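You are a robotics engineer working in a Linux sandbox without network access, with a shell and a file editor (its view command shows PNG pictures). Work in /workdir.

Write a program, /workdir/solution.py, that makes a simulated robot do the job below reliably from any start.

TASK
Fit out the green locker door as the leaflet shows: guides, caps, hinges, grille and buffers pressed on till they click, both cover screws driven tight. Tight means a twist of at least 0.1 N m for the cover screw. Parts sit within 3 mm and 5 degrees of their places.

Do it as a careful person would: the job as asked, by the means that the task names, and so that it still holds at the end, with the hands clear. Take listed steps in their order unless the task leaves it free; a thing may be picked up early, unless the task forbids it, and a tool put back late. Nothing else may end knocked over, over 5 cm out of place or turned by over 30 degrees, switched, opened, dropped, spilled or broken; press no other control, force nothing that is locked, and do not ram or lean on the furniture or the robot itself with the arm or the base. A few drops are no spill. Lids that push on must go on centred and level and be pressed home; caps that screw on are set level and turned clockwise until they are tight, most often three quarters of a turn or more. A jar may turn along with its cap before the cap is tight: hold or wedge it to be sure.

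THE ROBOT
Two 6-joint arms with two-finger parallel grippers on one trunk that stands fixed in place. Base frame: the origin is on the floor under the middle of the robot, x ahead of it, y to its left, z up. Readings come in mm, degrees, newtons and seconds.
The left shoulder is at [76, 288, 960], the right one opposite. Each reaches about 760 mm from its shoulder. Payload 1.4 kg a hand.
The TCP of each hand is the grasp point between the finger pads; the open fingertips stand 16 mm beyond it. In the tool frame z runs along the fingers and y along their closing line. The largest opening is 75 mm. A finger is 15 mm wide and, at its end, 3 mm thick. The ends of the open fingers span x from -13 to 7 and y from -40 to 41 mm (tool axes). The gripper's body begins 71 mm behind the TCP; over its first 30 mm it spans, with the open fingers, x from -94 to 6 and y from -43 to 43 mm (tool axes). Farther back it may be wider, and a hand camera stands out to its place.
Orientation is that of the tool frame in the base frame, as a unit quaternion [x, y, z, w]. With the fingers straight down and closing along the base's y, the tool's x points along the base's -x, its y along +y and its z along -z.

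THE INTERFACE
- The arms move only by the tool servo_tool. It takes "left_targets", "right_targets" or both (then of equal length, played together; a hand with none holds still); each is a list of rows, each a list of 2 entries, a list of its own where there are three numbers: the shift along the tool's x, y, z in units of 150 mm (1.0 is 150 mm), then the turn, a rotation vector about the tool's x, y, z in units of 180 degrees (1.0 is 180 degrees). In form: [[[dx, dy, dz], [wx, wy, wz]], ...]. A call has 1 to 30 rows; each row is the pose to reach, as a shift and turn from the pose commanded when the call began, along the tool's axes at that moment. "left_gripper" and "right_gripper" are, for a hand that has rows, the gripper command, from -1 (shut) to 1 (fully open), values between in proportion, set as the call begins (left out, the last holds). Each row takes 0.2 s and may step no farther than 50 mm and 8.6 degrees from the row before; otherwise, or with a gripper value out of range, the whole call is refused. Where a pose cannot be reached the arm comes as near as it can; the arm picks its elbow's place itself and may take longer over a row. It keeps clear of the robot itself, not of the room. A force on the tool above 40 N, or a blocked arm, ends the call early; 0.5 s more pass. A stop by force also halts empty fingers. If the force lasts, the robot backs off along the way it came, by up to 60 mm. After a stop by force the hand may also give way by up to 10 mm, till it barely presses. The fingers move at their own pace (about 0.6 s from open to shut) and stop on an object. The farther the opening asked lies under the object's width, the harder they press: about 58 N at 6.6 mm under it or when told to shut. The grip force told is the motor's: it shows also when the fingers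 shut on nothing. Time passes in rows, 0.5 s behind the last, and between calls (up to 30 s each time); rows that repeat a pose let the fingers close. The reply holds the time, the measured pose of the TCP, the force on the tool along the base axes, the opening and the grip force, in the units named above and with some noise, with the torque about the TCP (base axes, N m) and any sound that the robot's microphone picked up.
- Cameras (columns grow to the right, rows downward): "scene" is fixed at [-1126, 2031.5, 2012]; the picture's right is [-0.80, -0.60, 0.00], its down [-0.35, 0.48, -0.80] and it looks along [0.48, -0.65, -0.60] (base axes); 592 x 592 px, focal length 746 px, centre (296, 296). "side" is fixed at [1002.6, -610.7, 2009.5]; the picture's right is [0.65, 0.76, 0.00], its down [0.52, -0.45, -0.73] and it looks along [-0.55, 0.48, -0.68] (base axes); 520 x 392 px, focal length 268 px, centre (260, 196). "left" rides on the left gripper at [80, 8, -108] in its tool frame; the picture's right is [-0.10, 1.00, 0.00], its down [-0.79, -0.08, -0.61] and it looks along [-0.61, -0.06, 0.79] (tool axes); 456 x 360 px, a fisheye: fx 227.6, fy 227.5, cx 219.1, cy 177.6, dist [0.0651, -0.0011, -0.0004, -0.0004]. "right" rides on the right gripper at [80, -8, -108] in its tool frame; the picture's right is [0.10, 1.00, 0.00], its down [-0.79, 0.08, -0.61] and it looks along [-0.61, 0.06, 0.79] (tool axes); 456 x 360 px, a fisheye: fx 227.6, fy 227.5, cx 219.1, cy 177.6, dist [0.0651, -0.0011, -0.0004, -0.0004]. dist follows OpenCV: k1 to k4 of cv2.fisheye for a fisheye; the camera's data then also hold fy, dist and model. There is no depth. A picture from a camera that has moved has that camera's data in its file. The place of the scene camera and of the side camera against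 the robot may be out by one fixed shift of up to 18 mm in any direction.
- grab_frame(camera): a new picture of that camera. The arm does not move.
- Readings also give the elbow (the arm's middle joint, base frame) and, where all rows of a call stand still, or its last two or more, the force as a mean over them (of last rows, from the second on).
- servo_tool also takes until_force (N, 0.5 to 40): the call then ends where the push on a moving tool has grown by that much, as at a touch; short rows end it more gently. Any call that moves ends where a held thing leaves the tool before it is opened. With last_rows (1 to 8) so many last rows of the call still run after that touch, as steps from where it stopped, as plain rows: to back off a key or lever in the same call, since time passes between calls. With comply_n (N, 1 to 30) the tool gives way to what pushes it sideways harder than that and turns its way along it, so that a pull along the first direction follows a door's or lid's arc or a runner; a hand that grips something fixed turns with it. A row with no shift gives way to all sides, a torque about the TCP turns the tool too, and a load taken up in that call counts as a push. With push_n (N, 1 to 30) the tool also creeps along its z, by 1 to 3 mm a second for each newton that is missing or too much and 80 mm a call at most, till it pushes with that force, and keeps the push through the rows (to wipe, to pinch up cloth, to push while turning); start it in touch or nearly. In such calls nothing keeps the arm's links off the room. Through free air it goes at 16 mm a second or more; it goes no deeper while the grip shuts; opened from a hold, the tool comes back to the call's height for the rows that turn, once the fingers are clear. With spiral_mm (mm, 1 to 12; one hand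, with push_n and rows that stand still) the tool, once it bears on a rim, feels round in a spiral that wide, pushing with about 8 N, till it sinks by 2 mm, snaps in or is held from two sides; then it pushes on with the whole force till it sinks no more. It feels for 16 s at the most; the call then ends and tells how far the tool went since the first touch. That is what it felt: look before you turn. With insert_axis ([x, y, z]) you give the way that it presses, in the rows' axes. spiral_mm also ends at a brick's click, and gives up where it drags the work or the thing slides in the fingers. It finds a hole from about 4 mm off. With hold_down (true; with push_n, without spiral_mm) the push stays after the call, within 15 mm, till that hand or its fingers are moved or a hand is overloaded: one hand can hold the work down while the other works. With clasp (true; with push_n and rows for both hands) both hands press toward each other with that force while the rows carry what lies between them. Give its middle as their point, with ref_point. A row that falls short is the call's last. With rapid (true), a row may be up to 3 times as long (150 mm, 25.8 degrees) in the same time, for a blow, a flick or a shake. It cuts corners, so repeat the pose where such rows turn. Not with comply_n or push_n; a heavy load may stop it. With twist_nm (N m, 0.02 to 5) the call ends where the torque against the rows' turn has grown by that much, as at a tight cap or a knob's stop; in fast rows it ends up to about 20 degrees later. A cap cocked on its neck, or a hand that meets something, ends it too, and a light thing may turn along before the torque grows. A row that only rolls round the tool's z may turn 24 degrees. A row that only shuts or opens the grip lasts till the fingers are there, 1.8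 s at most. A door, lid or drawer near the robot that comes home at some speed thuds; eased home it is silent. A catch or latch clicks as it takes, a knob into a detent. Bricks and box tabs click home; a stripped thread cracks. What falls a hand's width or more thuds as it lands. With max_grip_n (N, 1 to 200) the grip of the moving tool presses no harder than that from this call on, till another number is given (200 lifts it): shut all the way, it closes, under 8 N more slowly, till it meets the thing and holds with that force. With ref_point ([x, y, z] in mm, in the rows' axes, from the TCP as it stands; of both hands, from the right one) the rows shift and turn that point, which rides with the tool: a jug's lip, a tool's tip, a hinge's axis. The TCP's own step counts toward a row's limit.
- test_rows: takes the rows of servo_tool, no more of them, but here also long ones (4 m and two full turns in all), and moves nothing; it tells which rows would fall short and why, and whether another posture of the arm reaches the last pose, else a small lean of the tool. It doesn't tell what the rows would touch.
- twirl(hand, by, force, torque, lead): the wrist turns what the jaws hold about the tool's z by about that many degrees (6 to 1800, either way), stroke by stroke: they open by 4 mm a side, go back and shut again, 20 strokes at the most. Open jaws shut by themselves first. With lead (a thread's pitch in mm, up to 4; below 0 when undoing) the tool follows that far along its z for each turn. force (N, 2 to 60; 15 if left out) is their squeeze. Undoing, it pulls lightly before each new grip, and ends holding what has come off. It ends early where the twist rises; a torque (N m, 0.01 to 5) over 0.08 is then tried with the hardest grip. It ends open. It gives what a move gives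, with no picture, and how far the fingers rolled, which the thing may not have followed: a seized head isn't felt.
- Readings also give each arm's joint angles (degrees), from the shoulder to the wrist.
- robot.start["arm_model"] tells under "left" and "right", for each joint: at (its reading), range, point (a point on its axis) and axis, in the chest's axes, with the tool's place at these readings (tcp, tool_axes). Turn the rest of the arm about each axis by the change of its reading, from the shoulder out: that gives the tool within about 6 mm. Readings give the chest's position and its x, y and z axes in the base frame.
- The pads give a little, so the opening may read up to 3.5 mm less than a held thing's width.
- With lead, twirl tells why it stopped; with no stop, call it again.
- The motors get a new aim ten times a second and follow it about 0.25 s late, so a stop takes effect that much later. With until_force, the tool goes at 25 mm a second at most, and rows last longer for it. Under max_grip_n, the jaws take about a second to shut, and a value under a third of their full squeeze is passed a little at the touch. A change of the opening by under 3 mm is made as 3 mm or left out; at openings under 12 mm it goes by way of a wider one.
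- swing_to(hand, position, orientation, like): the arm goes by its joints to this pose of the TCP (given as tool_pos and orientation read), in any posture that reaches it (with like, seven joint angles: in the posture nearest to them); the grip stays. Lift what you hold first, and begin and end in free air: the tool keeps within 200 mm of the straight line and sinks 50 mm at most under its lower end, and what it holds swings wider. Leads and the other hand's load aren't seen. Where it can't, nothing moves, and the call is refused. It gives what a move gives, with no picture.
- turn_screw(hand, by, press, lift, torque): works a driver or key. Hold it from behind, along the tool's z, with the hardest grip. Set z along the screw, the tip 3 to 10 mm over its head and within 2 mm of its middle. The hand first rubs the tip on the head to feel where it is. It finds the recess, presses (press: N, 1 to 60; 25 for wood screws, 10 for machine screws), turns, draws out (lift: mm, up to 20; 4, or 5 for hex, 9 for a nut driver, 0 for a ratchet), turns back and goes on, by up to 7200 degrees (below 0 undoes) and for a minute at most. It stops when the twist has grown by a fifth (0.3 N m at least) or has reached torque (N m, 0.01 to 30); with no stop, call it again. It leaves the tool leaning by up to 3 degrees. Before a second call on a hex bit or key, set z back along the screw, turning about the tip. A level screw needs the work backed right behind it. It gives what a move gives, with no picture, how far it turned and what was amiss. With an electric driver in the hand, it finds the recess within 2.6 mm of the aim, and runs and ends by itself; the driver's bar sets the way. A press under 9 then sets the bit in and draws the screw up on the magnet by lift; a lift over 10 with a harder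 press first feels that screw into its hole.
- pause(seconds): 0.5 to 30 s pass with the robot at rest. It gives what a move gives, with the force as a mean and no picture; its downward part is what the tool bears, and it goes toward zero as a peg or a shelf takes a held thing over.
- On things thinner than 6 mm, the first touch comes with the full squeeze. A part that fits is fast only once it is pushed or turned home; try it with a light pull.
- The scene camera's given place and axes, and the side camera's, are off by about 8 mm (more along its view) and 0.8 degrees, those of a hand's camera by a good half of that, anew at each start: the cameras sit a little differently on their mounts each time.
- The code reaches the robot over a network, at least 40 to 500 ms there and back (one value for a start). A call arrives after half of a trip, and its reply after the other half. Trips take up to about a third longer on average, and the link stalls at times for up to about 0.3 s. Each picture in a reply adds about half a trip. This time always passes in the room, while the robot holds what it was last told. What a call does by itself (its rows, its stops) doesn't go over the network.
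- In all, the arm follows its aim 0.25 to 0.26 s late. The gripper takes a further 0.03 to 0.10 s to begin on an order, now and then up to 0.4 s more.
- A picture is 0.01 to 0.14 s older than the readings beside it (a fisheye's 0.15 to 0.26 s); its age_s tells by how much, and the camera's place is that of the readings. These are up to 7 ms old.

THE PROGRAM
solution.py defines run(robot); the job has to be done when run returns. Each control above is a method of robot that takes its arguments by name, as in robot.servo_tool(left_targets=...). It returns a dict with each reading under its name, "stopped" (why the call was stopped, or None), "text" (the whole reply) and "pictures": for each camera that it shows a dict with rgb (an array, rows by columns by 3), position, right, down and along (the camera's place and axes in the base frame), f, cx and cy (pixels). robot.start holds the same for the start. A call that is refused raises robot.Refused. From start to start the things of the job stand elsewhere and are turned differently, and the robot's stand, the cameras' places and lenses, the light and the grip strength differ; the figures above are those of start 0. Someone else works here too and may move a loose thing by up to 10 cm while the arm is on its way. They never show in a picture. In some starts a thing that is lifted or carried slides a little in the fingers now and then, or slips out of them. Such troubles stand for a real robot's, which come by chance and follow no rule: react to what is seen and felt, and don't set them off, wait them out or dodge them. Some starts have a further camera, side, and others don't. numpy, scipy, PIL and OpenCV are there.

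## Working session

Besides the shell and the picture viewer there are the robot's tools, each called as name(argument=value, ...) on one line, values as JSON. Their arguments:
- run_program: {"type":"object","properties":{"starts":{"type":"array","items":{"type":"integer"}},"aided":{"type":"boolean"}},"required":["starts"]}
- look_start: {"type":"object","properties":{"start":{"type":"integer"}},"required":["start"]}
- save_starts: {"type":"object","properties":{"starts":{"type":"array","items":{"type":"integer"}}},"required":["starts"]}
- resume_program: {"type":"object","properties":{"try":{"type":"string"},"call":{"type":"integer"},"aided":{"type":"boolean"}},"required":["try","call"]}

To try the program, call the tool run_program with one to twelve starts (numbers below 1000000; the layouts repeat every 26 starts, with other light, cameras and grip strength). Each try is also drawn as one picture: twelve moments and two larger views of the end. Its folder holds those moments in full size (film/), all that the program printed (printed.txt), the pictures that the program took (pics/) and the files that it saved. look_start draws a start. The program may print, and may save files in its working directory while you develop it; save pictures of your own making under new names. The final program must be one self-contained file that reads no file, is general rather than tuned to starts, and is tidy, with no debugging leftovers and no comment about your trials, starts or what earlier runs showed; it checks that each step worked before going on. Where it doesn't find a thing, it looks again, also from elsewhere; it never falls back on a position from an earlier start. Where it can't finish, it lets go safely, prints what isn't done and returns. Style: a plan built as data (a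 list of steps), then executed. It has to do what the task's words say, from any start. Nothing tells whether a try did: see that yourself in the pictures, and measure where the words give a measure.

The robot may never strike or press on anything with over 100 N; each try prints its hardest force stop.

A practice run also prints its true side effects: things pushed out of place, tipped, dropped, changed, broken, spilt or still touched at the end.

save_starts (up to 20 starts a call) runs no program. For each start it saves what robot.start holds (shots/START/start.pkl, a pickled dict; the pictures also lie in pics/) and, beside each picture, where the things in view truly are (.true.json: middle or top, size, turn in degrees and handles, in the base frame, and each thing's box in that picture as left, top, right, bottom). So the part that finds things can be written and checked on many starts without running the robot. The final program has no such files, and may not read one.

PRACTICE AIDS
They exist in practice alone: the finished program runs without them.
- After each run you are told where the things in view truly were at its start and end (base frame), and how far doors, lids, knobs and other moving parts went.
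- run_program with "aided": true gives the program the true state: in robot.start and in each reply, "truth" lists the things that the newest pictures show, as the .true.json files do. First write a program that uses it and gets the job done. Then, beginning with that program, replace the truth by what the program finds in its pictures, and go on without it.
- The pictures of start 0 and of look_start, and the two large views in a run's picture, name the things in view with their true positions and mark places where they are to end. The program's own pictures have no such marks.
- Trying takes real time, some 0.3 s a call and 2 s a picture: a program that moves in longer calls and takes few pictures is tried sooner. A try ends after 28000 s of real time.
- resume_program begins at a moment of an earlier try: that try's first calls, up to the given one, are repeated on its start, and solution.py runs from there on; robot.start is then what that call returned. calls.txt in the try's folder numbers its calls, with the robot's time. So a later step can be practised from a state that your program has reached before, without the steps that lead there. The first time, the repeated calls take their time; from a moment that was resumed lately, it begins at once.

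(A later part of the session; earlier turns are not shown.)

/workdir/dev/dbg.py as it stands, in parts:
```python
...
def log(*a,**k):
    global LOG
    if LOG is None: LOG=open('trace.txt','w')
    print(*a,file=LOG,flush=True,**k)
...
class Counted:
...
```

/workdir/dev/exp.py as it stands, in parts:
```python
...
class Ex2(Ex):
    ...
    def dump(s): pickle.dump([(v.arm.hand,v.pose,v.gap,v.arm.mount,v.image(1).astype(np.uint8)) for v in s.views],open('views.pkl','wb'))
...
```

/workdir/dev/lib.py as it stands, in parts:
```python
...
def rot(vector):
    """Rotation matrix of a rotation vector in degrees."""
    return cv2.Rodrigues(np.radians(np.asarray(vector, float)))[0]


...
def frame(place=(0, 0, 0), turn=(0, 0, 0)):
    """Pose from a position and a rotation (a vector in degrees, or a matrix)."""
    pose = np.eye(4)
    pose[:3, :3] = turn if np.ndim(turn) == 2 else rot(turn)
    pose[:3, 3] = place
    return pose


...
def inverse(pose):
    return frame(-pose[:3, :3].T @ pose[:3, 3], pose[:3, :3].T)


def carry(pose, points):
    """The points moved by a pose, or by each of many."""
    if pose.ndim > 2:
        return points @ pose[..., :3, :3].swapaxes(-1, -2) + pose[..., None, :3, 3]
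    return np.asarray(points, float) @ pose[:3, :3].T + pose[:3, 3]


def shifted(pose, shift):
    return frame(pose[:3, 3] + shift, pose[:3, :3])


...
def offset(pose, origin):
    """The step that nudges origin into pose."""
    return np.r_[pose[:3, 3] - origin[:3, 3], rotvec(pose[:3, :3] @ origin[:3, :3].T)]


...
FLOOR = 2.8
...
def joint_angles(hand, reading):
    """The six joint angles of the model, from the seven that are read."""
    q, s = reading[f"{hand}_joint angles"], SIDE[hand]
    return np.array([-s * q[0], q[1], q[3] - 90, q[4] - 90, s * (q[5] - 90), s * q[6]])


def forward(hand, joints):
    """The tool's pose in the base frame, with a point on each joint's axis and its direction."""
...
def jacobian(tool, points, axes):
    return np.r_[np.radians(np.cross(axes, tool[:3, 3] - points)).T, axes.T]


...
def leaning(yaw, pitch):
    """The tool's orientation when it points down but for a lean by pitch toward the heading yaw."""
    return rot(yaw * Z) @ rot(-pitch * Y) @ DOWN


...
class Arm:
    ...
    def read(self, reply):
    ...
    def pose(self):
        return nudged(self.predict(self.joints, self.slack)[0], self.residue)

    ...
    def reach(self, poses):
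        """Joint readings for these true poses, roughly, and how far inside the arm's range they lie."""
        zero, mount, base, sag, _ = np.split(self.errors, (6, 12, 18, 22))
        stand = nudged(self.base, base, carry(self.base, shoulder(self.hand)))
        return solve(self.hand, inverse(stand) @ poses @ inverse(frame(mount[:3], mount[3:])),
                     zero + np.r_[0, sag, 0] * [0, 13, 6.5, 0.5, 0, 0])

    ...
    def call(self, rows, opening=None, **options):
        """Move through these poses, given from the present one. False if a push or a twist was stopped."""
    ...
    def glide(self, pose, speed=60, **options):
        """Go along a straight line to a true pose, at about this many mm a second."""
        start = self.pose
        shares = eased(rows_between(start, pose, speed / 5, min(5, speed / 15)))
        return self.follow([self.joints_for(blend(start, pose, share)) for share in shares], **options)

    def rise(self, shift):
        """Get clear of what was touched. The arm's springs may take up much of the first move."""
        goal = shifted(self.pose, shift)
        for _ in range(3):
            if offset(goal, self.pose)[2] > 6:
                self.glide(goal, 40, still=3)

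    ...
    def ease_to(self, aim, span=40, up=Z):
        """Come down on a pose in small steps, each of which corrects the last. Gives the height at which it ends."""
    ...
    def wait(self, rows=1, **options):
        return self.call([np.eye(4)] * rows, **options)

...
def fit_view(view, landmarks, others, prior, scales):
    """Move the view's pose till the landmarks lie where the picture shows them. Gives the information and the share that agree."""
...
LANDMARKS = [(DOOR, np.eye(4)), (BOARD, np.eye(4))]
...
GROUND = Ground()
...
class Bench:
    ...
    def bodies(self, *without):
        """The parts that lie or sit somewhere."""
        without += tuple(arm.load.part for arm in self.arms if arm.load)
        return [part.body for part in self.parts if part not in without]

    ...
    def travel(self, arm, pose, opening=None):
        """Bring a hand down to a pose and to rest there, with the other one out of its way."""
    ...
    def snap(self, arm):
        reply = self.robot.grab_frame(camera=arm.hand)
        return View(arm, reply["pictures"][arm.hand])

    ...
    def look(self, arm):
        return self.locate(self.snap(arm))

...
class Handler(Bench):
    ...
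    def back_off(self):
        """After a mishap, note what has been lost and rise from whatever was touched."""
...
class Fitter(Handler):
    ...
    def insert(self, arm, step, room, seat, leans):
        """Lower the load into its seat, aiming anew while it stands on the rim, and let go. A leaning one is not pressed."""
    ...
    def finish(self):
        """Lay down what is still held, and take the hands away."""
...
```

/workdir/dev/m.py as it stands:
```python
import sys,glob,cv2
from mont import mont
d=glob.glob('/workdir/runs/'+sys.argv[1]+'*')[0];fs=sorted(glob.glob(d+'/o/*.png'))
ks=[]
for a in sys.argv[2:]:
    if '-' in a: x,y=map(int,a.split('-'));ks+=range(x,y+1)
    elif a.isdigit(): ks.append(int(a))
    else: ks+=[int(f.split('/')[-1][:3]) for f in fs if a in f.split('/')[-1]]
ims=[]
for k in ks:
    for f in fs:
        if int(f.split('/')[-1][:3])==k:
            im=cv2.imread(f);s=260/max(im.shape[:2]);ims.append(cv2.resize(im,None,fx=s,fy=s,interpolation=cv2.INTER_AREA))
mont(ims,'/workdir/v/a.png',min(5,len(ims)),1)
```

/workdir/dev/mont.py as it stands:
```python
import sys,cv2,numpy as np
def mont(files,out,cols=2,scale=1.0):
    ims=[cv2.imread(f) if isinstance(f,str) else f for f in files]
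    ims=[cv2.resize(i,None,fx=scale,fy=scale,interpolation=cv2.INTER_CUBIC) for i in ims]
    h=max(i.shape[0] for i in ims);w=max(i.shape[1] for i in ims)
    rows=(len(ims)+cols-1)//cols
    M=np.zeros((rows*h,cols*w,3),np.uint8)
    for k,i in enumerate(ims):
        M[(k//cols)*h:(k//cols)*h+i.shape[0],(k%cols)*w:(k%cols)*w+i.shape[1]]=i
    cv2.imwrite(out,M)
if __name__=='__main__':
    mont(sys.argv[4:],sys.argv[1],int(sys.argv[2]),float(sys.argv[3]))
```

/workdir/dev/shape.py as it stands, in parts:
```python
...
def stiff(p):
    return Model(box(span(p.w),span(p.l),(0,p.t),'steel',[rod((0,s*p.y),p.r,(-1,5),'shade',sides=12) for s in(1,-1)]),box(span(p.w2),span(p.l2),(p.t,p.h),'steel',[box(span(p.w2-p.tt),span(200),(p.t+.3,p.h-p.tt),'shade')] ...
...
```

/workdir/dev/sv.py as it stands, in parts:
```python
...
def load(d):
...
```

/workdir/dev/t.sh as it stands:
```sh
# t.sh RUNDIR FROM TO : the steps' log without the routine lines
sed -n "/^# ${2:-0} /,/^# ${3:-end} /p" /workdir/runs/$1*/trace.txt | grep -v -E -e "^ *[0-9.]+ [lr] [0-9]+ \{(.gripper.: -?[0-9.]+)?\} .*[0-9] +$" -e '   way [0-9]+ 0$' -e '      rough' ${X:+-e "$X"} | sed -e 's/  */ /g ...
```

```bash
cd /workdir; X='height|^    [a-z ]* \[' W=150 sh dev/t.sh 037_start97 15 end | head -80
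```

```text
# 15 fit grille call 1184 real 0 cpu 1
 fetch 2.6 [-51.9 -226.7 7.4] r p0 pad2 pitch0 sl0
 look [-0.6 0.9 0.4 0. 0.1 0. ] ok 0.77
 recheck True 342/1.32/2.15 [-0.2 0. 0.1 0. 0. -0.1] 183/1.18/1.42 p1
 eased [-0.1 0.1 1.4 -0. 0.1 0.1] 
 deliver 6 [76. 0. 10.]
 look [-1.2 -0.1 -0.8 -0.2 0.1 0. ] ok 0.57
 inhand True 296/1.03/1.63 [0.5 -0.1 0.6 0.7 -1.8 0.4] 346/1.01/1.97 [-0.5 1.3 2.4 0.6 -1.7 0.3] p2
 eased [0.6 0.3 -0.7 0.9 -1.8 -0. ] 
 eased [0.3 -0. -0.1 0.8 -1.6 -0. ] 
 look [-0.2 0.1 -0.4 0.2 -0.1 0.1] ok 0.71
 inspect True False 224/1.04/1.54 [1. -0.1 0.4 0.6 -1.3 0. ] 246/1.01/1.76 [-0.6 1.4 3.1 0.3 -0.8 -0.1] p3
 fingertips 1.2 1 0 [-10 33 18] strut 29 spare 10
 fingertips 1.2 1 26 [10 36 0] strut 26 spare 10
2673.5 r 27 {gripper: -0.31} [68.7 -1.5 56.4] F [10.2 3.7 -2.1] g25.9 the force on the tool passed its limit at 40 N (the readings are from after th 
 MISHAP the force on the tool passed its limit at 40 N (the readings are from after the stop); the commanded pose is now the measured one
 fingertips 1.2 1 0 [-10 33 18] strut 29 spare 10
 fingertips 1.2 1 26 [10 36 0] strut 26 spare 10
 look [-1.4 -0.2 -3. 0.1 0.6 0. ] ok 0.50
 eased [-0.1 0.2 -0.7 -0.2 0.6 0. ] 
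 press [-1.1 -1.3 -0.5 -0.4 1.5 -0. ]
2683.2 r 8 {25.0} [90. 5.5 26.7] F [-7.9 -3. 20.2] g25.8 heard: snap
2685.0 r 5 {1.0} [89.5 5.2 31.2] F [-1.8 -0.5 4.2] g25.9 
 look [-0.9 1.2 -0.5 0.1 0.4 0.4] ok 0.58
 inspect False True 66/0.29/0.37 [0.1 0.7 0.4 0. -3.1 -0.2] 231/0.50/1.75 [3.8 2.8 -0.1 0.1 0.5 0.3] p4
 look [-1.9 -0.2 -0.3 -0.1 -0.2 0.1] ok 0.61
 inspect True True 290/0.53/1.06 [0.4 0.5 -0.2 -0. -0.5 0.1] 362/0.30/1.23 [-3.7 -3.2 3.9 1.5 2.7 2.1] p5
# 16 fit hinge call 1230 real 61 cpu 10
 fetch 3.8 [-56.1 -310.7 12. ] r p0 pad0 pitch35 sl0
 look [0.2 0.5 0.6 0.1 -0.1 -0. ] ok 0.79
 recheck True 49/-0.03/1.32 [-0.7 -0.1 -0. -0. 0. -1.3] -8/-0.64/0.67 -10/-0.65/0.63 33/-0.18/0.85 p6
 eased [-0.2 0. -0.9 -0. 0.4 -0.4] 
 deliver None [-140.9 250.1 -0. ]
 look [0.1 -1.2 -0.9 -0.1 -0.1 -0. ] ok 0.61
 inhand False 31/-0.18/1.06 [0.2 0.1 0. -1.7 -0.5 0. ] 21/-0.34/0.99 [-0.1 3.5 1.4 10.1 -1.3 1.5] p7
 eased [0.5 0.8 -0.4 0.5 -0.3 -0.1] 
 fetch 2.4 [-143.2 240.4 11.5] l p0 pad3 pitch44 sl0
 look [0.5 -0.6 0.9 -0.1 -0.2 -0.1] ok 0.70
 recheck True 217/1.49/1.71 [0.7 0.5 -0. 0. 0. 1.4] 82/1.06/0.59 118/1.38/0.98 171/1.35/1.15 p8
 eased [0. 0.5 0.2 -0. 0.3 0.1] 
 deliver 6 [75.7 108. 6.4]
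 look [-1.4 -0. 0.1 0.1 0.1 -0.2] ok 0.71
 inhand False 72/0.01/1.13 [0.8 0.1 0.2 0.1 -1.5 -0.1] 78/0.01/1.19 [0.5 0.1 0.4 -0. -3. 0.1] p9
 eased [-0. 0.2 0.6 0.3 -1.5 0.5] 
2794.6 l 10 {5.0} [84.2 111.4 41.2] F [-7.8 3.9 7.3] g56.9 
2796.3 l 4 {1.0} [84.9 111.1 42.7] F [-3. 1.3 3.1] g56.9 
 look [0.1 0.2 0.5 -0. -0. -0.1] ok 0.66
 look [-1. 0.1 -1. 0.1 0.1 -0.1] ok 0.72
 inhand False 100/0.49/0.93 [-0.1 -0.2 0.4 -0.2 0.2 0.7] 107/0.47/1.04 [-1. -0.1 0.9 -0.1 -0.7 0.9] p10
 eased [-0.6 0.2 -3. -0.2 0. 0.4] 
2809.4 l 10 {5.0} [81.6 113. 33.5] F [-5.8 1.6 7.8] g56.9 
2811.1 l 4 {1.0} [81.3 113. 33.8] F [4.2 -2. 2.7] g56.9 
 look [-0.7 0.7 -0.3 0.1 0.1 0. ] ok 0.71
 inspect True False 111/1.08/0.63 [0.4 0.1 0.5 -0.4 1.9 0. ] 130/1.18/0.73 [-0.5 0.5 4.2 -0.1 -1.1 0.1] p11
 fingertips 1.5 0 0 [-70 33 27] strut 35 spare 16
 look [0.5 -0.3 -0.2 -0. 0. 0.2] ok 0.75
 eased [-0.4 0.1 -0.7 -0.1 -0. -0.2] 
 press [0.8 1.8 -0.8 0.4 -0.6 0.2]
2837.2 l 8 {22.0} [75.4 104.6 15.6] F [-18.2 7.4 26.3] g0.0 
2839.1 l 5 {1.0} [75.9 104.4 21.6] F [-3.8 0.4 1.9] g0.0 
 look [0.2 1.2 -1. 0. 0.1 0.1] ok 0.65
 inspect True False 120/0.99/1.22 [-0.8 -1.3 0.7 -0.4 0.3 0.2] 126/0.98/1.22 [-0.3 -0.2 1.8 -1. -2.2 0.3] p12
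 fingertips 1.7 0 0 [70 21 -36] strut 37 spare 8
 look [0.2 -0.8 0.4 -0.1 -0. -0.2] ok 0.70
 eased [-0.5 0.6 -0.6 -0. -0.1 0.3] 
 press [0.8 -0.9 -1. -0.4 -0.1 -1.4]
2865.5 l 8 {22.0} [74.5 110.4 14.3] F [-22. 7.5 26.5] g0.0 
2867.4 l 5 {1.0} [73.8 108. 20.5] F [-0.6 -0.5 3.2] g0.0 
 look [0.4 0.1 -0.5 -0.2 0.1 -0. ] ok 0.74
 inspect True False 125/1.15/1.20 [-0.4 1.3 0.6 0.7 0. -0.1] 134/1.23/1.23 [0.2 1.6 1.3 1.7 3.2 1.2] p13
 fingertips 1.7 0 0 [-90 18 36] strut 37 spare 13
 look [-0.3 0.4 0.2 0. -0. 0. ] ok 0.64
 eased [-0.2 -0.2 1.1 -0.1 -0. 0. ] 
 press [1.3 0.9 -0.8 0.2 -0.8 0.7]
2895.9 l 8 {26.0} [67.1 107.7 22.2] F [-3. -1. 7.] g0.0 the force on the tool passed its limit at 42 N (the readings are from after the 
2897.8 l 5 {1.0} [66.4 107.6 20.6] F [-15.6 7.4 7.9] g0.0 
 look [-0.5 -1.2 -0.2 -0. -0.1 -0. ] ok 0.64
 inspect True False 136/1.26/1.43 [-0.6 -1.5 0.5 -0.4 0.7 -0.8] 152/1.17/1.61 [-1.6 0.6 2.5 -0. 1.9 -0.6] p14
 fingertips 1.8 1 0 [80 36 -27] strut 37 spare 15
```

View /workdir/runs/037_start97/film.png

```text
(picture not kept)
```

```bash
cd /workdir; grep -n -B8 -A3 "passed its limit at 40" runs/037_start97/trace.txt | cut -c1-140; awk '/^2897.8/{f=1} f' runs/037_start97/trace.txt | sed -e 's/  */ /g' | cut -c1-140 | tail -42
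```

```text
44-2663.5 r 9 {} [48.8 -2.5 49.2] F [12.8  3.9 -2.4] Mz 0.05 gap 51.9 0.1  
45-2665.7 r 6 {} [53.3 -1.  55. ] F [ 4.9  1.7 -2.7] Mz -0.08 gap 51.9 0.1  
46-   look [-0.2  0.1 -0.4  0.2 -0.1  0.1] ok 0.71
47-  inspect True False 224/1.04/1.54 [ 1.  -0.1  0.4  0.6 -1.3  0. ] 246/1.01/1.76 [-0.6  1.4  3.1  0.3 -0.8 -0.1]
48-   pic 3 call 1217
49-  fingertips 1.2 1 0 [-10  33  18] strut 29 spare 10
50-  fingertips 1.2 1 26 [10 36  0] strut 26 spare 10
51-   way 3 0
52:2673.5 r 27 {'gripper': -0.31} [68.7 -1.5 56.4] F [10.2  3.7 -2.1] Mz 0.0 gap 25.9 0.1 stopped in row 27 (right hand): the force on the t
53:  MISHAP stopped in row 27 (right hand): the force on the tool passed its limit at 40 N (the readings are from after the stop); the comma
54-  fingertips 1.2 1 0 [-10  33  18] strut 29 spare 10
55-  fingertips 1.2 1 26 [10 36  0] strut 26 spare 10
56-2675.5 r 4 {'gripper': -0.31} [76.2 -0.  75.7] F [8.9 2.7 0. ] Mz 0.05 gap 25.9 0.1  
--
245-2926.1 r 1 {} [ 66.4 101.8  24.8] F [ 5.4  2.6 -1.4] Mz -0.05 gap 0.0 42.5  
246-2927.1 r 1 {} [ 71.6 106.6  31.5] F [-11.9  -6.6   1.8] Mz -0.08 gap 0.0 42.1  
247-2928.2 r 1 {} [ 68.4 104.8  25.2] F [-7.4 -4.   0.3] Mz -0.02 gap 0.0 42.5  
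248-2929.3 r 1 {} [ 68.  104.3  24.3] F [13.4  6.8 -1.2] Mz -0.04 gap 0.0 42.6  
249-   eased [-0.1  0.6 -0.7  0.1  0.2  0. ] 
250-  press [-0.4  0.3 -0.8 -1.7 -1.4  0.1]
251-2931.8 r 8 {'push_n': 26.0} [ 90.3 124.5  19.1] F [-3.5 -0.9 21.4] Mz -0.13 gap 0.0 42.4  heard: snap
252-2933.7 r 5 {'push_n': 1.0} [ 86.8 121.5  16.6] F [-0.5  1.   5.1] Mz 0.05 gap 0.0 43.2  
253:2935.7 r 9 {} [ 88.5 122.2  21.7] F [-13.5  -7.7  -2.2] Mz 0.04 gap 0.0 0.0 stopped in row 4 (right hand): the force on the tool passed 
254:  MISHAP stopped in row 4 (right hand): the force on the tool passed its limit at 40 N (the readings are from after the stop); the comma
255:2938.3 r 10 {} [ 75.5 116.5  26.2] F [ 2.8  1.  -2.6] Mz -0.01 gap 0.0 0.1 stopped in row 7 (right hand): the force on the tool passed i
256-2940.0 r 3 {} [ 75.9 116.5  52.8] F [-8.6 -4.3 -1.4] Mz 0.05 gap 0.0 0.1  
257-   way 1 0
258-2945.7 r 24 {} [-367.9 -372.2  230. ] F [ 3.4 -1.7  1.3] Mz 0.01 gap 0.0 0.2  
2897.8 l 5 {'push_n': 1.0} [ 66.4 107.6 20.6] F [-15.6 7.4 7.9] Mz -0.1 gap 0.0 41.9 
2900.5 l 9 {} [ 63.3 109. 40.7] F [ 2. -0.9 -4.5] Mz 0.07 gap 0.0 41.7 
2902.7 l 6 {} [ 67.2 107.2 51.3] F [ 4.8 -3.5 -3.7] Mz 0.03 gap 0.0 40.9 
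 look [-0.5 -1.2 -0.2 -0. -0.1 -0. ] ok 0.64
 inspect True False 136/1.26/1.43 [-0.6 -1.5 0.5 -0.4 0.7 -0.8] 152/1.17/1.61 [-1.6 0.6 2.5 -0. 1.9 -0.6]
 pic 14 call 1339
 fingertips 1.8 1 0 [ 80 36 -27] strut 37 spare 15
2905.0 l 1 {} [ 66.7 106. 52.8] F [ 0.8 -0.5 -5.4] Mz 0.03 gap 0.0 41.5 
 way 1 0
2911.0 l 25 {} [-387.9 524.1 229.9] F [-0.5 -0.1 -1.1] Mz -0.05 gap 0.0 41.2 
 way 1 0
2916.8 r 24 {'gripper': -1.0} [73.2 78.3 60. ] F [-10.2 -3.3 1.4] Mz -0.1 gap 0.0 42.4 
2918.3 r 3 {'gripper': -1.0} [ 67.2 102.8 54.8] F [4.3 2.9 0. ] Mz -0.1 gap 0.0 42.3 
2919.9 r 4 {'gripper': -1.0} [ 70. 105.6 53.4] F [1.2 0.2 2.1] Mz -0.02 gap 0.0 42.3 
 look [-1.9 0.9 1.1 0. -0.2 0.2] ok 0.56
2922.8 r 6 {} [ 66.9 100.8 31.5] F [-14.4 -7. 2.6] Mz -0.04 gap 0.0 42.7 
2923.9 r 1 {} [ 68.1 102.2 30. ] F [-13.8 -8. 2.4] Mz 0.0 gap 0.0 42.5 
2925.0 r 1 {} [ 66. 101. 24.5] F [11.6 4.9 0.8] Mz -0.08 gap 0.0 42.1 
2926.1 r 1 {} [ 66.4 101.8 24.8] F [ 5.4 2.6 -1.4] Mz -0.05 gap 0.0 42.5 
2927.1 r 1 {} [ 71.6 106.6 31.5] F [-11.9 -6.6 1.8] Mz -0.08 gap 0.0 42.1 
2928.2 r 1 {} [ 68.4 104.8 25.2] F [-7.4 -4. 0.3] Mz -0.02 gap 0.0 42.5 
2929.3 r 1 {} [ 68. 104.3 24.3] F [13.4 6.8 -1.2] Mz -0.04 gap 0.0 42.6 
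 eased [-0.1 0.6 -0.7 0.1 0.2 0. ] 
 press [-0.4 0.3 -0.8 -1.7 -1.4 0.1]
2931.8 r 8 {'push_n': 26.0} [ 90.3 124.5 19.1] F [-3.5 -0.9 21.4] Mz -0.13 gap 0.0 42.4 heard: snap
2933.7 r 5 {'push_n': 1.0} [ 86.8 121.5 16.6] F [-0.5 1. 5.1] Mz 0.05 gap 0.0 43.2 
2935.7 r 9 {} [ 88.5 122.2 21.7] F [-13.5 -7.7 -2.2] Mz 0.04 gap 0.0 0.0 stopped in row 4 (right hand): the force on the tool passed its lim
 MISHAP stopped in row 4 (right hand): the force on the tool passed its limit at 40 N (the readings are from after the stop); the commanded 
2938.3 r 10 {} [ 75.5 116.5 26.2] F [ 2.8 1. -2.6] Mz -0.01 gap 0.0 0.1 stopped in row 7 (right hand): the force on the tool passed its limi
2940.0 r 3 {} [ 75.9 116.5 52.8] F [-8.6 -4.3 -1.4] Mz 0.05 gap 0.0 0.1 
 way 1 0
2945.7 r 24 {} [-367.9 -372.2 230. ] F [ 3.4 -1.7 1.3] Mz 0.01 gap 0.0 0.2 
2947.1 r 3 {} [-386.7 -369.8 232.5] F [ 4.3 -1.7 1.3] Mz 0.07 gap 0.0 0.2 
# end real 272 cpu 23
```

```bash
cd /workdir/dev; python m.py 037_start97 4-16
```

```text
(no output)
```

View /workdir/v/a.png

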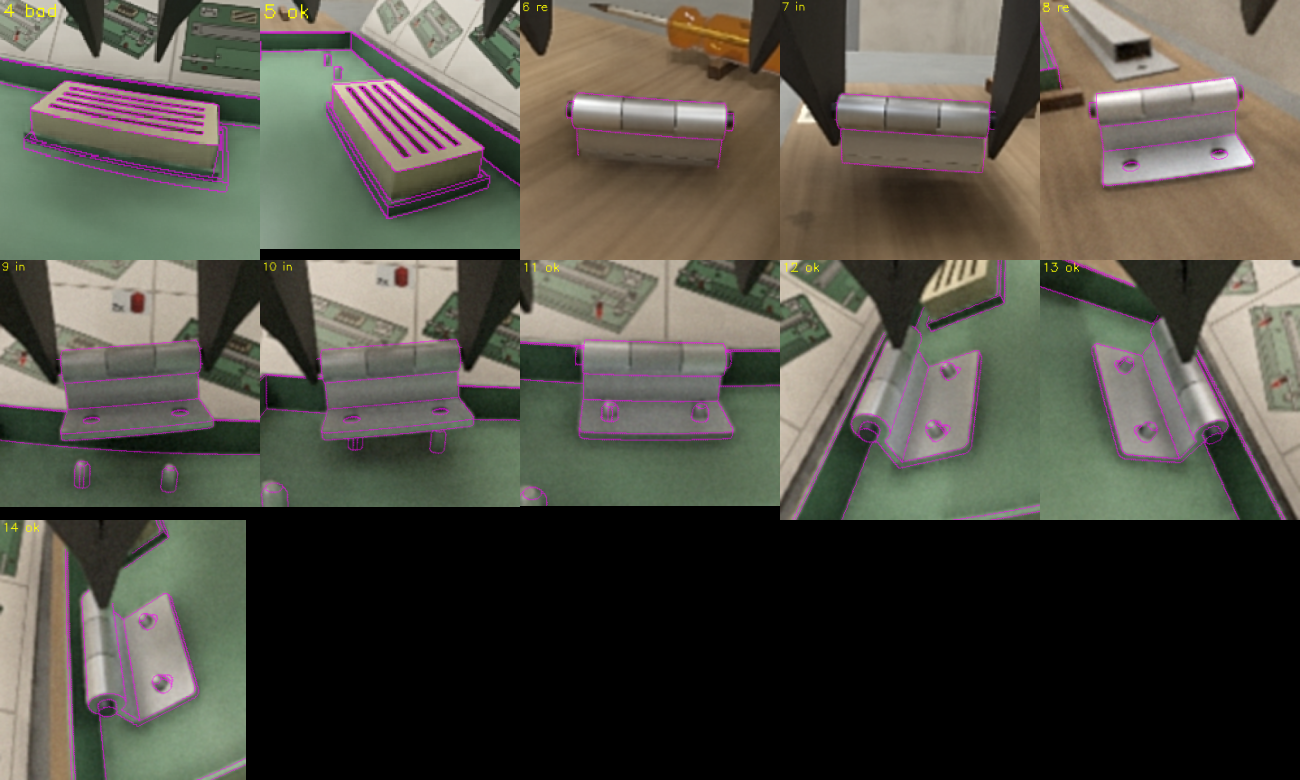

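```bash
cd /workdir; cat src/40_kinematics.py; sed -n '/^def lever/,/^$/p' src/10_geometry.py
```

```text
# ---------------------------------------------------------------- arm kinematics

JOINT_POINTS = np.array([[60, 0, 0], [80, 0, 0], [80, 0, 264], [325, 0, 324], [325, 0, 250], [325, 0, 250.0]])
JOINT_AXES = np.array([Z, Y, Y, Y, X, Z])
JOINT_LOW = np.array([-148, -88, -88, -178, -88, -118.0])
JOINT_HIGH = np.array([148, 118, 85, -2, 88, 118.0])
UPPER_ARM, FOREARM, WRIST = 264.0, np.hypot(245, 60), 74.0
# A straighter elbow than this may flip over, and then the force readings run wild.
LEAST_BEND = 10.0
ELBOW_STRAIGHT = -np.degrees(np.arctan2(245, 60))
# Balls around the hand's bulky places (centre in the tool's frame, radius), which have to stay ahead of the trunk.
HAND_BALLS = np.array([(85, 0, -115, 18), (-44, 0, -166, 28), (-76, 28, -85, 20), (-76, -28, -85, 20)])
TRUNK = 173.0
DOWN = np.diag([-1.0, 1, -1])


def shoulder(hand):
    return np.array([0, 300.0 * SIDE[hand], 960])


def joint_angles(hand, reading):
    """The six joint angles of the model, from the seven that are read."""
    q, s = reading[f"{hand}_joint angles"], SIDE[hand]
    return np.array([-s * q[0], q[1], q[3] - 90, q[4] - 90, s * (q[5] - 90), s * q[6]])


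def forward(hand, joints):
    """The tool's pose in the base frame, with a point on each joint's axis and its direction."""
    pose, points, axes = frame(shoulder(hand)), [], []
    for point, axis, angle in zip(JOINT_POINTS, JOINT_AXES, joints):
        points.append(carry(pose, point))
        axes.append(pose[:3, :3] @ axis)
        turn = rot(axis * angle)
        pose = pose @ frame(point - turn @ point, turn)
    return pose @ frame((281, 0, 83.7), DOWN), np.array(points), np.array(axes)


def solve(hand, poses, zero=(0,) * 6):
    """Joint angles for one or many tool poses, and how far inside the arm's range they lie (below 0: outside)."""
    turn = poses[..., :3, :3] @ DOWN
    wrist = poses[..., :3, 3] + poses[..., :3, :3] @ [-44, 0, -166.3] - shoulder(hand) - 60 * X
    heading = np.arctan2(wrist[..., 1], wrist[..., 0])
    c, s = np.cos(heading)[..., None], np.sin(heading)[..., None]
    ahead, aside = c * turn[..., 0, :] + s * turn[..., 1, :], c * turn[..., 1, :] - s * turn[..., 0, :]
    pitch = np.arctan2(ahead[..., 2], turn[..., 2, 2])
    out = np.hypot(wrist[..., 0], wrist[..., 1]) - 20 + WRIST * np.sin(pitch)
    up = wrist[..., 2] + WRIST * np.cos(pitch)
    cosine = (out ** 2 + up ** 2 - UPPER_ARM ** 2 - FOREARM ** 2) / (2 * UPPER_ARM * FOREARM)
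    straightest = np.cos(np.radians(LEAST_BEND + max(zero[2], -3)))
    bend = np.arccos(np.clip(cosine, -1, straightest))
    lift = np.arctan2(out, up) - np.arctan2(FOREARM * np.sin(bend), UPPER_ARM + FOREARM * np.cos(bend))
    elbow = bend + np.radians(ELBOW_STRAIGHT)
    joints = np.degrees(np.stack([heading, lift, elbow, pitch - lift - elbow, np.arcsin(np.clip(-aside[..., 2], -1, 1)),
                                  np.arctan2(aside[..., 0], aside[..., 1])], -1)) - zero
    stretch = (straightest - cosine) * UPPER_ARM * FOREARM / (UPPER_ARM + FOREARM) / 2
    ahead = (poses[..., 0, :3] @ HAND_BALLS[:, :3].T - HAND_BALLS[:, 3]).min(-1) + poses[..., 0, 3] - TRUNK
    return joints, np.min([np.minimum(joints - JOINT_LOW, JOINT_HIGH - joints).min(-1), stretch, ahead / 3], 0)


def jacobian(tool, points, axes):
    return np.r_[np.radians(np.cross(axes, tool[:3, 3] - points)).T, axes.T]


def gravity_torques(tool, points, axes):
    """Rough torques (N m) of the arm's own weight at its joints."""
    masses = ((points[2], 1.2, 1), ((points[2] + points[3]) / 2, 1.0, 2), (points[3], 0.5, 2), (points[4], 0.5, 3),
              (carry(tool, (-44, 0, -110)), 1.0, 5))
    return sum(9.81e-3 * mass * (np.cross(place - points, -Z) * axes).sum(1) * (np.arange(6) <= link)
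               for place, mass, link in masses)


def leaning(yaw, pitch):
    """The tool's orientation when it points down but for a lean by pitch toward the heading yaw."""
    return rot(yaw * Z) @ rot(-pitch * Y) @ DOWN
def lever(arm, axes=np.eye(3)):
    """How a step along and about these axes nudges a pose that lies at the end of this arm."""
    return np.block([[axes, np.radians(np.cross(axes.T, arm)).T], [np.zeros((3, 3)), axes]])
```

```bash
cd /workdir; cat > solution.py <<'E'
import sys,pickle; sys.path.insert(0,'/workdir/dev')
import lib,dbg,numpy as np
from lib import *
def run(robot):
    f,k0,n=pickle.load(open('/workdir/runs/032_start97/state15.pkl','rb'));f.robot=R=dbg.Counted(robot,n);f.ground=GROUND
    for a in f.arms: a.robot=R;a.read(robot.start)
    arm=f.arms[1];out=[]
    K=np.array([250,250,250,10,10,10.])
    for spot,head,pitch,roll in (((60,-70,FLOOR),20,36,0),((40,-70,FLOOR),-60,15,20),((-55,-30,36.4),20,10,0)):
        turn=rot(head*Z)@rot(roll*X)@leaning(0,pitch);tool=frame(np.array(spot)-turn@(6.3,0,16.7),turn)
        dbg.log('reach',arm.reach(tool))
        try:
            f.travel(arm,shifted(tool,28*Z),0);f.look(arm);arm.glide(shifted(tool,7*Z),40);arm.ease_to(tool);arm.wait(3)
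            q0=arm.joints.copy();T,P,A=forward('right',q0);last=q0
            J=jacobian(T@frame((6.3,0,16.7)),P,A)[:3]*180/np.pi/1000
            out.append(('start',q0,arm.reply));
            for F in (4,8,12,16,20,24,12,0):
                q=q0+np.degrees(J.T@(0,0,-F)/K)
                rows=[inverse(forward('right',last)[0])@forward('right',last+(q-last)*s)[0] for s in (.25,.5,.75,1,1,1,1)]
                last=q;ok=arm.call(rows)
                r={k:v for k,v in arm.reply.items() if k!='pictures'};out.append((F,q,r))
                dbg.log(F,'cmd',q-q0,'got',arm.joints-q0,'M',r['right_ft_torque'])
                if F in(12,24):
                    v=f.snap(arm);g=v.pose.copy();fit_view(v,LANDMARKS,f.bodies(),np.diag([4,4,4,2,2,2.])**2,(8,4,4,2,2,1,1));dbg.log('  true',offset(v.pose,g),carry(v.pose,np.array([6.3,0,16.7])))
            arm.rise(28*Z)
        except Mishap as e: dbg.log('MISHAP',e);f.back_off()
    pickle.dump([(a,b,{k:v for k,v in c.items() if k!='pictures'}) for a,b,c in out],open('stiff.pkl','wb'))
    f.finish()
E
```

```text
(no output)
```

resume_program(try="032_start97", call=1184)

```text
start 97: the program ran to its end; ended at 2737 s after 70 calls; force stops 0; side effects: none; picture: runs/038_start97/film.png
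truly, at the start (base frame, mm): lock case middle [450.0, 149.0, 757.0], turned 177.0 degrees; latch follower middle [369.0, 230.0, 754.0], turned 154.0 degrees; profile barrel middle [597.0, 184.0, 765.0], turned -74.0 degrees; dead bolt middle [652.0, 215.0, 764.0], turned 102.0 degrees; flat latch rod middle [590.0, 275.0, 766.0], turned 0.0 degrees; flat latch rod middle [590.0, 325.0, 766.0], turned 0.0 degrees; green lock cover middle [439.0, -473.0, 768.0], turned 94.0 degrees; door stiffener middle [423.0, -70.0, 760.0], turned -90.0 degrees; rod guide middle [367.0, 78.0, 748.0], turned 136.0 degrees; push cap middle [605.0, -281.0, 761.0], turned 80.0 degrees; clip-on hinge middle [392.0, -303.0, 765.0], turned 7.0 degrees; cover screw middle [445.0, -258.0, 756.0], turned 58.0 degrees; rod guide middle [442.0, 301.0, 760.0], turned 130.0 degrees; push cap middle [643.0, -308.0, 761.0], turned -146.0 degrees; clip-on hinge middle [532.0, -386.0, 765.0], turned 33.0 degrees; cover screw middle [379.0, -273.0, 744.0], turned -177.0 degrees
truly, at the end (base frame, mm): flat latch rod middle [546.0, -155.0, 771.0], turned -90.0 degrees; flat latch rod middle [515.0, 15.0, 771.0], turned 90.0 degrees; green lock cover middle [530.0, -71.0, 772.0], turned 91.0 degrees; door stiffener middle [423.0, -70.0, 760.0], turned -90.0 degrees; rod guide middle [545.0, -206.0, 768.0], turned -90.0 degrees; clip-on hinge middle [394.0, -310.0, 765.0], turned 7.0 degrees; rod guide middle [515.0, 64.0, 768.0], turned 90.0 degrees; push cap middle [643.0, -308.0, 761.0], turned -146.0 degrees; clip-on hinge middle [532.0, -386.0, 765.0], turned 33.0 degrees; vent grille middle [533.0, -297.0, 760.0], turned 125.0 degrees; amber screwdriver middle [568.0, -472.0, 772.0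], turned 0.0 degrees
```

```bash
cd /workdir; grep -E "reach|cmd|true|MISHAP|eased| r 7 " runs/038_start97/trace.txt | sed -e 's/  */ /g' -e 's/gap.*//' | cut -c1-150; cat > dev/g3.py <<'E'
import pickle,numpy as np
from lib import *
np.set_printoptions(precision=2,suppress=True,linewidth=200)
D=pickle.load(open('/workdir/runs/038_start97/stiff.pkl','rb'))
E=[];Tq=[]
for F,q,r in D:
    qm=joint_angles('right',r);T,P,A=forward('right',qm)
    J=jacobian(T,P,A);J[:3]*=180/np.pi/1000
    tau=-J.T@np.r_[r['right_contact_force'],r['right_ft_torque']]
    if F=='start':E.append([]);Tq.append([]);continue
    E[-1].append(np.radians(q-qm));Tq[-1].append(tau)
for e,t in zip(E,Tq):
    e,t=np.array(e),np.array(t)
    print([ '%.0f(%.2f)'%(np.polyfit(e[:,j],t[:,j],1)[0],np.std(t[:,j]-np.polyval(np.polyfit(e[:,j],t[:,j],1),e[:,j]))) for j in range(6)])
    print(t[5],np.degrees(e[5]))
E
cd dev; python g3.py
```

```text
reach (array([ 14.2, 60.9, -25.7, -74.7, 6. , 7.9]), np.float64(22.392163883467276))
 eased [ 0.4 0.1 0.4 -0.1 0.4 -0.1] 
2625.3 r 7 {} [ 55.9 -71.7 18.5] F [-3.4 -0.4 8.2] Mz 0.04 
4 cmd [ 0. 0.5 0.3 2.8 -0.2 -0. ] got [ 0.1 0. 0.4 -0.4 -0.1 -0.1] M [0.01, 0.17, 0.04]
2627.6 r 7 {} [ 54.7 -72. 16.4] F [-1.7 -0.5 14. ] Mz 0.03 
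8 cmd [ 0. 1.1 0.7 5.7 -0.4 -0. ] got [ 0.1 0.3 0.3 -0. -0.1 -0.1] M [-0.05, 0.11, 0.03]
2629.9 r 7 {} [ 53.3 -72.5 14.3] F [ 2.1 -0.1 17.8] Mz 0.02 
12 cmd [ 0. 1.6 1. 8.5 -0.6 -0. ] got [ 0.1 0.4 0.3 0.2 -0.2 -0.1] M [-0.02, 0.17, 0.02]
 true [ 2.6 0.4 6.5 0.3 -0.9 0.2] [ 60.3 -70.5 3.6]
2632.9 r 7 {} [ 50.7 -73.4 11. ] F [ 0.1 0.3 22.4] Mz -0.01 
16 cmd [ 0. 2.2 1.3 11.4 -0.9 -0. ] got [ 0. 0.6 0.5 0.5 -0.2 -0.1] M [-0.02, 0.11, -0.01]
2635.2 r 7 {} [ 49. -74.2 7.1] F [ 0.4 0.8 25.2] Mz 0.0 
20 cmd [ 0. 2.7 1.7 14.2 -1.1 -0. ] got [ 0. 0.8 0.9 0.2 -0.3 -0.1] M [0.03, 0.03, 0.0]
2637.4 r 7 {} [ 47. -74.9 2.8] F [ 8.5 3.8 25.2] Mz 0.0 
24 cmd [ 0. 3.3 2. 17.1 -1.3 -0. ] got [-0.1 1.3 0.6 0.7 -0.3 -0.1] M [0.02, 0.08, 0.0]
 true [ 4.8 3.7 0.2 0. -2.4 0.5] [ 56.2 -69.8 -14.3]
2640.5 r 7 {} [ 52.7 -73.4 13.1] F [ 0.3 0.2 17.7] Mz -0.01 
12 cmd [ 0. 1.6 1. 8.5 -0.6 -0. ] got [-0. 0.6 -0.3 0.9 -0.3 -0.1] M [-0.01, 0.14, -0.01]
 true [ 3.3 1.3 7.8 0.3 -1. 0.3] [ 60.3 -70.5 3.6]
2643.5 r 7 {} [ 57.4 -72. 19.3] F [-1.7 -0.6 3.4] Mz -0.01 
0 cmd [0. 0. 0. 0. 0. 0.] got [ 0. -0.2 0.6 -1. -0.2 -0. ] M [-0.03, 0.1, -0.01]
reach (array([ 13.2, 59.1, -23.7, -63. , -5.5, -71. ]), np.float64(24.184920487513782))
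 eased [ 1.1 0.3 0.2 0.2 -0.3 -0.1] 
2668.4 r 7 {} [ 35.6 -74.9 17.9] F [4.2 0.7 9. ] Mz -0.03 
4 cmd [ 0. 0.5 0.3 2.5 -0.6 0.5] got [-0.1 -0.1 0.7 -0.5 -0.1 0.1] M [-0.02, 0.13, -0.03]
2670.7 r 7 {} [ 34.5 -75.1 17.2] F [ 4.1 0.5 13.1] Mz 0.01 
8 cmd [ 0. 1. 0.6 5. -1.2 1. ] got [-0. -0. 0.7 -0.3 -0.1 0.1] M [-0.02, 0.15, 0.01]
2673.1 r 7 {} [ 32.9 -75.4 15.2] F [ 3. -0.7 17. ] Mz 0.06 
12 cmd [ 0. 1.6 0.9 7.5 -1.8 1.4] got [ 0.1 0.1 1. -0.3 -0.3 0. ] M [0.03, 0.12, 0.06]
 true [ 2.7 -0.9 1.6 -1.1 -1.5 1.2] [ 40.3 -72. 0. ]
2676.2 r 7 {} [ 30.6 -76.4 11.9] F [ 0.1 0.5 19.8] Mz 0.07 
16 cmd [ 0. 2.1 1.3 9.9 -2.4 1.9] got [ 0.1 0.3 1. 0.1 -0.4 0. ] M [0.08, -0.06, 0.07]
2678.4 r 7 {} [ 29.2 -77.2 7.9] F [-0.8 0.4 24. ] Mz 0.03 
20 cmd [ 0. 2.6 1.6 12.4 -3. 2.4] got [-0.1 1.1 0. 1.1 -0.4 0. ] M [0.12, -0.08, 0.03]
2680.8 r 7 {} [ 27.1 -78.1 3.7] F [-2.4 -0.2 25.5] Mz 0.01 
24 cmd [ 0. 3.1 1.9 14.9 -3.6 2.9] got [-0. 1.1 1.1 0.2 -0.6 0. ] M [0.16, -0.17, 0.01]
 true [ 2.3 0.7 -2.4 0.5 -2.1 -0.3] [ 33.9 -73. -15.4]
2683.9 r 7 {} [ 31.9 -76.9 13.3] F [ 1.9 0.8 18.4] Mz -0.01 
12 cmd [ 0. 1.6 0.9 7.5 -1.8 1.4] got [ 0.1 0.1 0.9 -0. -0.7 0. ] M [-0.01, 0.1, -0.01]
 true [-8.1 -1.3 0.5 1.6 1.4 2.3] [ 27.4 -73.3 -2.9]
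2686.9 r 7 {} [ 36.6 -75.5 19.7] F [3.1 0.5 4. ] Mz -0.06 
0 cmd [0. 0. 0. 0. 0. 0.] got [ 0.1 -0.7 1.7 -1.6 -0.4 -0.1] M [-0.02, -0.02, -0.06]
reach (array([ 22.6, 62.5, -42. , -34.2, 2.7, 0.3]), np.float64(10.165215051639226))
 eased [ 1.4 0.5 -0.6 0. -0.6 -0.1] 
2710.8 r 7 {} [-50.9 -28.9 52.5] F [8.2 4.1 9.5] Mz 0.01 
4 cmd [ 0. 0.5 0.2 0.3 -0.2 0. ] got [-0.1 0.1 0.2 -0.1 -0. 0.1] M [-0.08, 0.14, 0.01]
2713.1 r 7 {} [-51.3 -29. 51.7] F [ 6.3 2.7 13.1] Mz -0.01 
8 cmd [ 0. 0.9 0.5 0.7 -0.3 0.1] got [-0.1 0.1 0.3 -0.1 -0. 0.1] M [-0.16, 0.19, -0.01]
2715.4 r 7 {} [-51.8 -29.2 50.3] F [ 1.5 -0.1 15.5] Mz 0.0 
12 cmd [ 0. 1.4 0.7 1. -0.5 0.1] got [-0. 0.7 -0.5 0.5 -0.1 0.1] M [-0.1, 0.21, 0.0]
 true [ 1.6 1.2 3.7 0.3 -0.5 0.2] [-53.2 -29.2 36.5]
2718.4 r 7 {} [-52.5 -29.6 49. ] F [ 2.6 1.7 21.5] Mz -0.02 
16 cmd [ 0. 1.8 1. 1.4 -0.7 0.2] got [-0. 0.8 -0.4 0.6 -0.1 0.2] M [-0.12, 0.26, -0.02]
2720.7 r 7 {} [-53.7 -30.2 47.3] F [-1.8 -0.6 23.8] Mz -0.05 
20 cmd [ 0. 2.3 1.2 1.7 -0.8 0.2] got [-0. 1.3 -0.9 1.1 -0.1 0.2] M [-0.08, 0.18, -0.05]
2723.0 r 7 {} [-54.8 -30.9 45.4] F [ 3. 0.9 28.2] Mz -0.02 
24 cmd [ 0. 2.8 1.5 2.1 -1. 0.3] got [-0. 0.9 0. 0.6 -0.2 0.2] M [-0.14, 0.26, -0.02]
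 true [ 4.4 -3.1 -0.6 0.1 0.2 -1. ] [-53.8 -35.3 27.3]
2726.1 r 7 {} [-51.2 -29.4 50.3] F [ 4.8 2.8 16.2] Mz -0.03 
12 cmd [ 0. 1.4 0.7 1. -0.5 0.1] got [-0. 1. -1.2 1. -0.2 0.2] M [-0.14, 0.22, -0.03]
 true [ 1.1 1.5 3.7 0.3 -0.4 0.2] [-53.2 -29.2 36.5]
2729.2 r 7 {} [-51.9 -29.6 53.5] F [-9.2 -4.5 -0.3] Mz 0.03 
0 cmd [0. 0. 0. 0. 0. 0.] got [-0. 0.2 -0.4 0.8 -0.1 0.1] M [0.06, -0.05, 0.03]
['-159(0.32)', '450(0.83)', '271(1.51)', '17(0.36)', '18(0.08)', '-0(0.03)']
[-0.86 16.25 11.43  4.67 -0.45  0.03] [ 0.01  1.95  1.45 16.36 -1.    0.07]
['-55(0.38)', '413(1.54)', '104(0.59)', '3(0.25)', '14(0.10)', '3(0.04)']
[-0.27 13.83  7.68  2.03 -0.73  0.4 ] [ 0.02  1.99  0.86 14.7  -2.98  2.89]
['-91(0.23)', '436(1.75)', '100(2.67)', '69(1.12)', '8(0.08)', '17(0.04)']
[ 0.21 14.23  7.92  0.77 -0.08  0.05] [ 0.03  1.77  1.45  1.57 -0.79  0.07]
```

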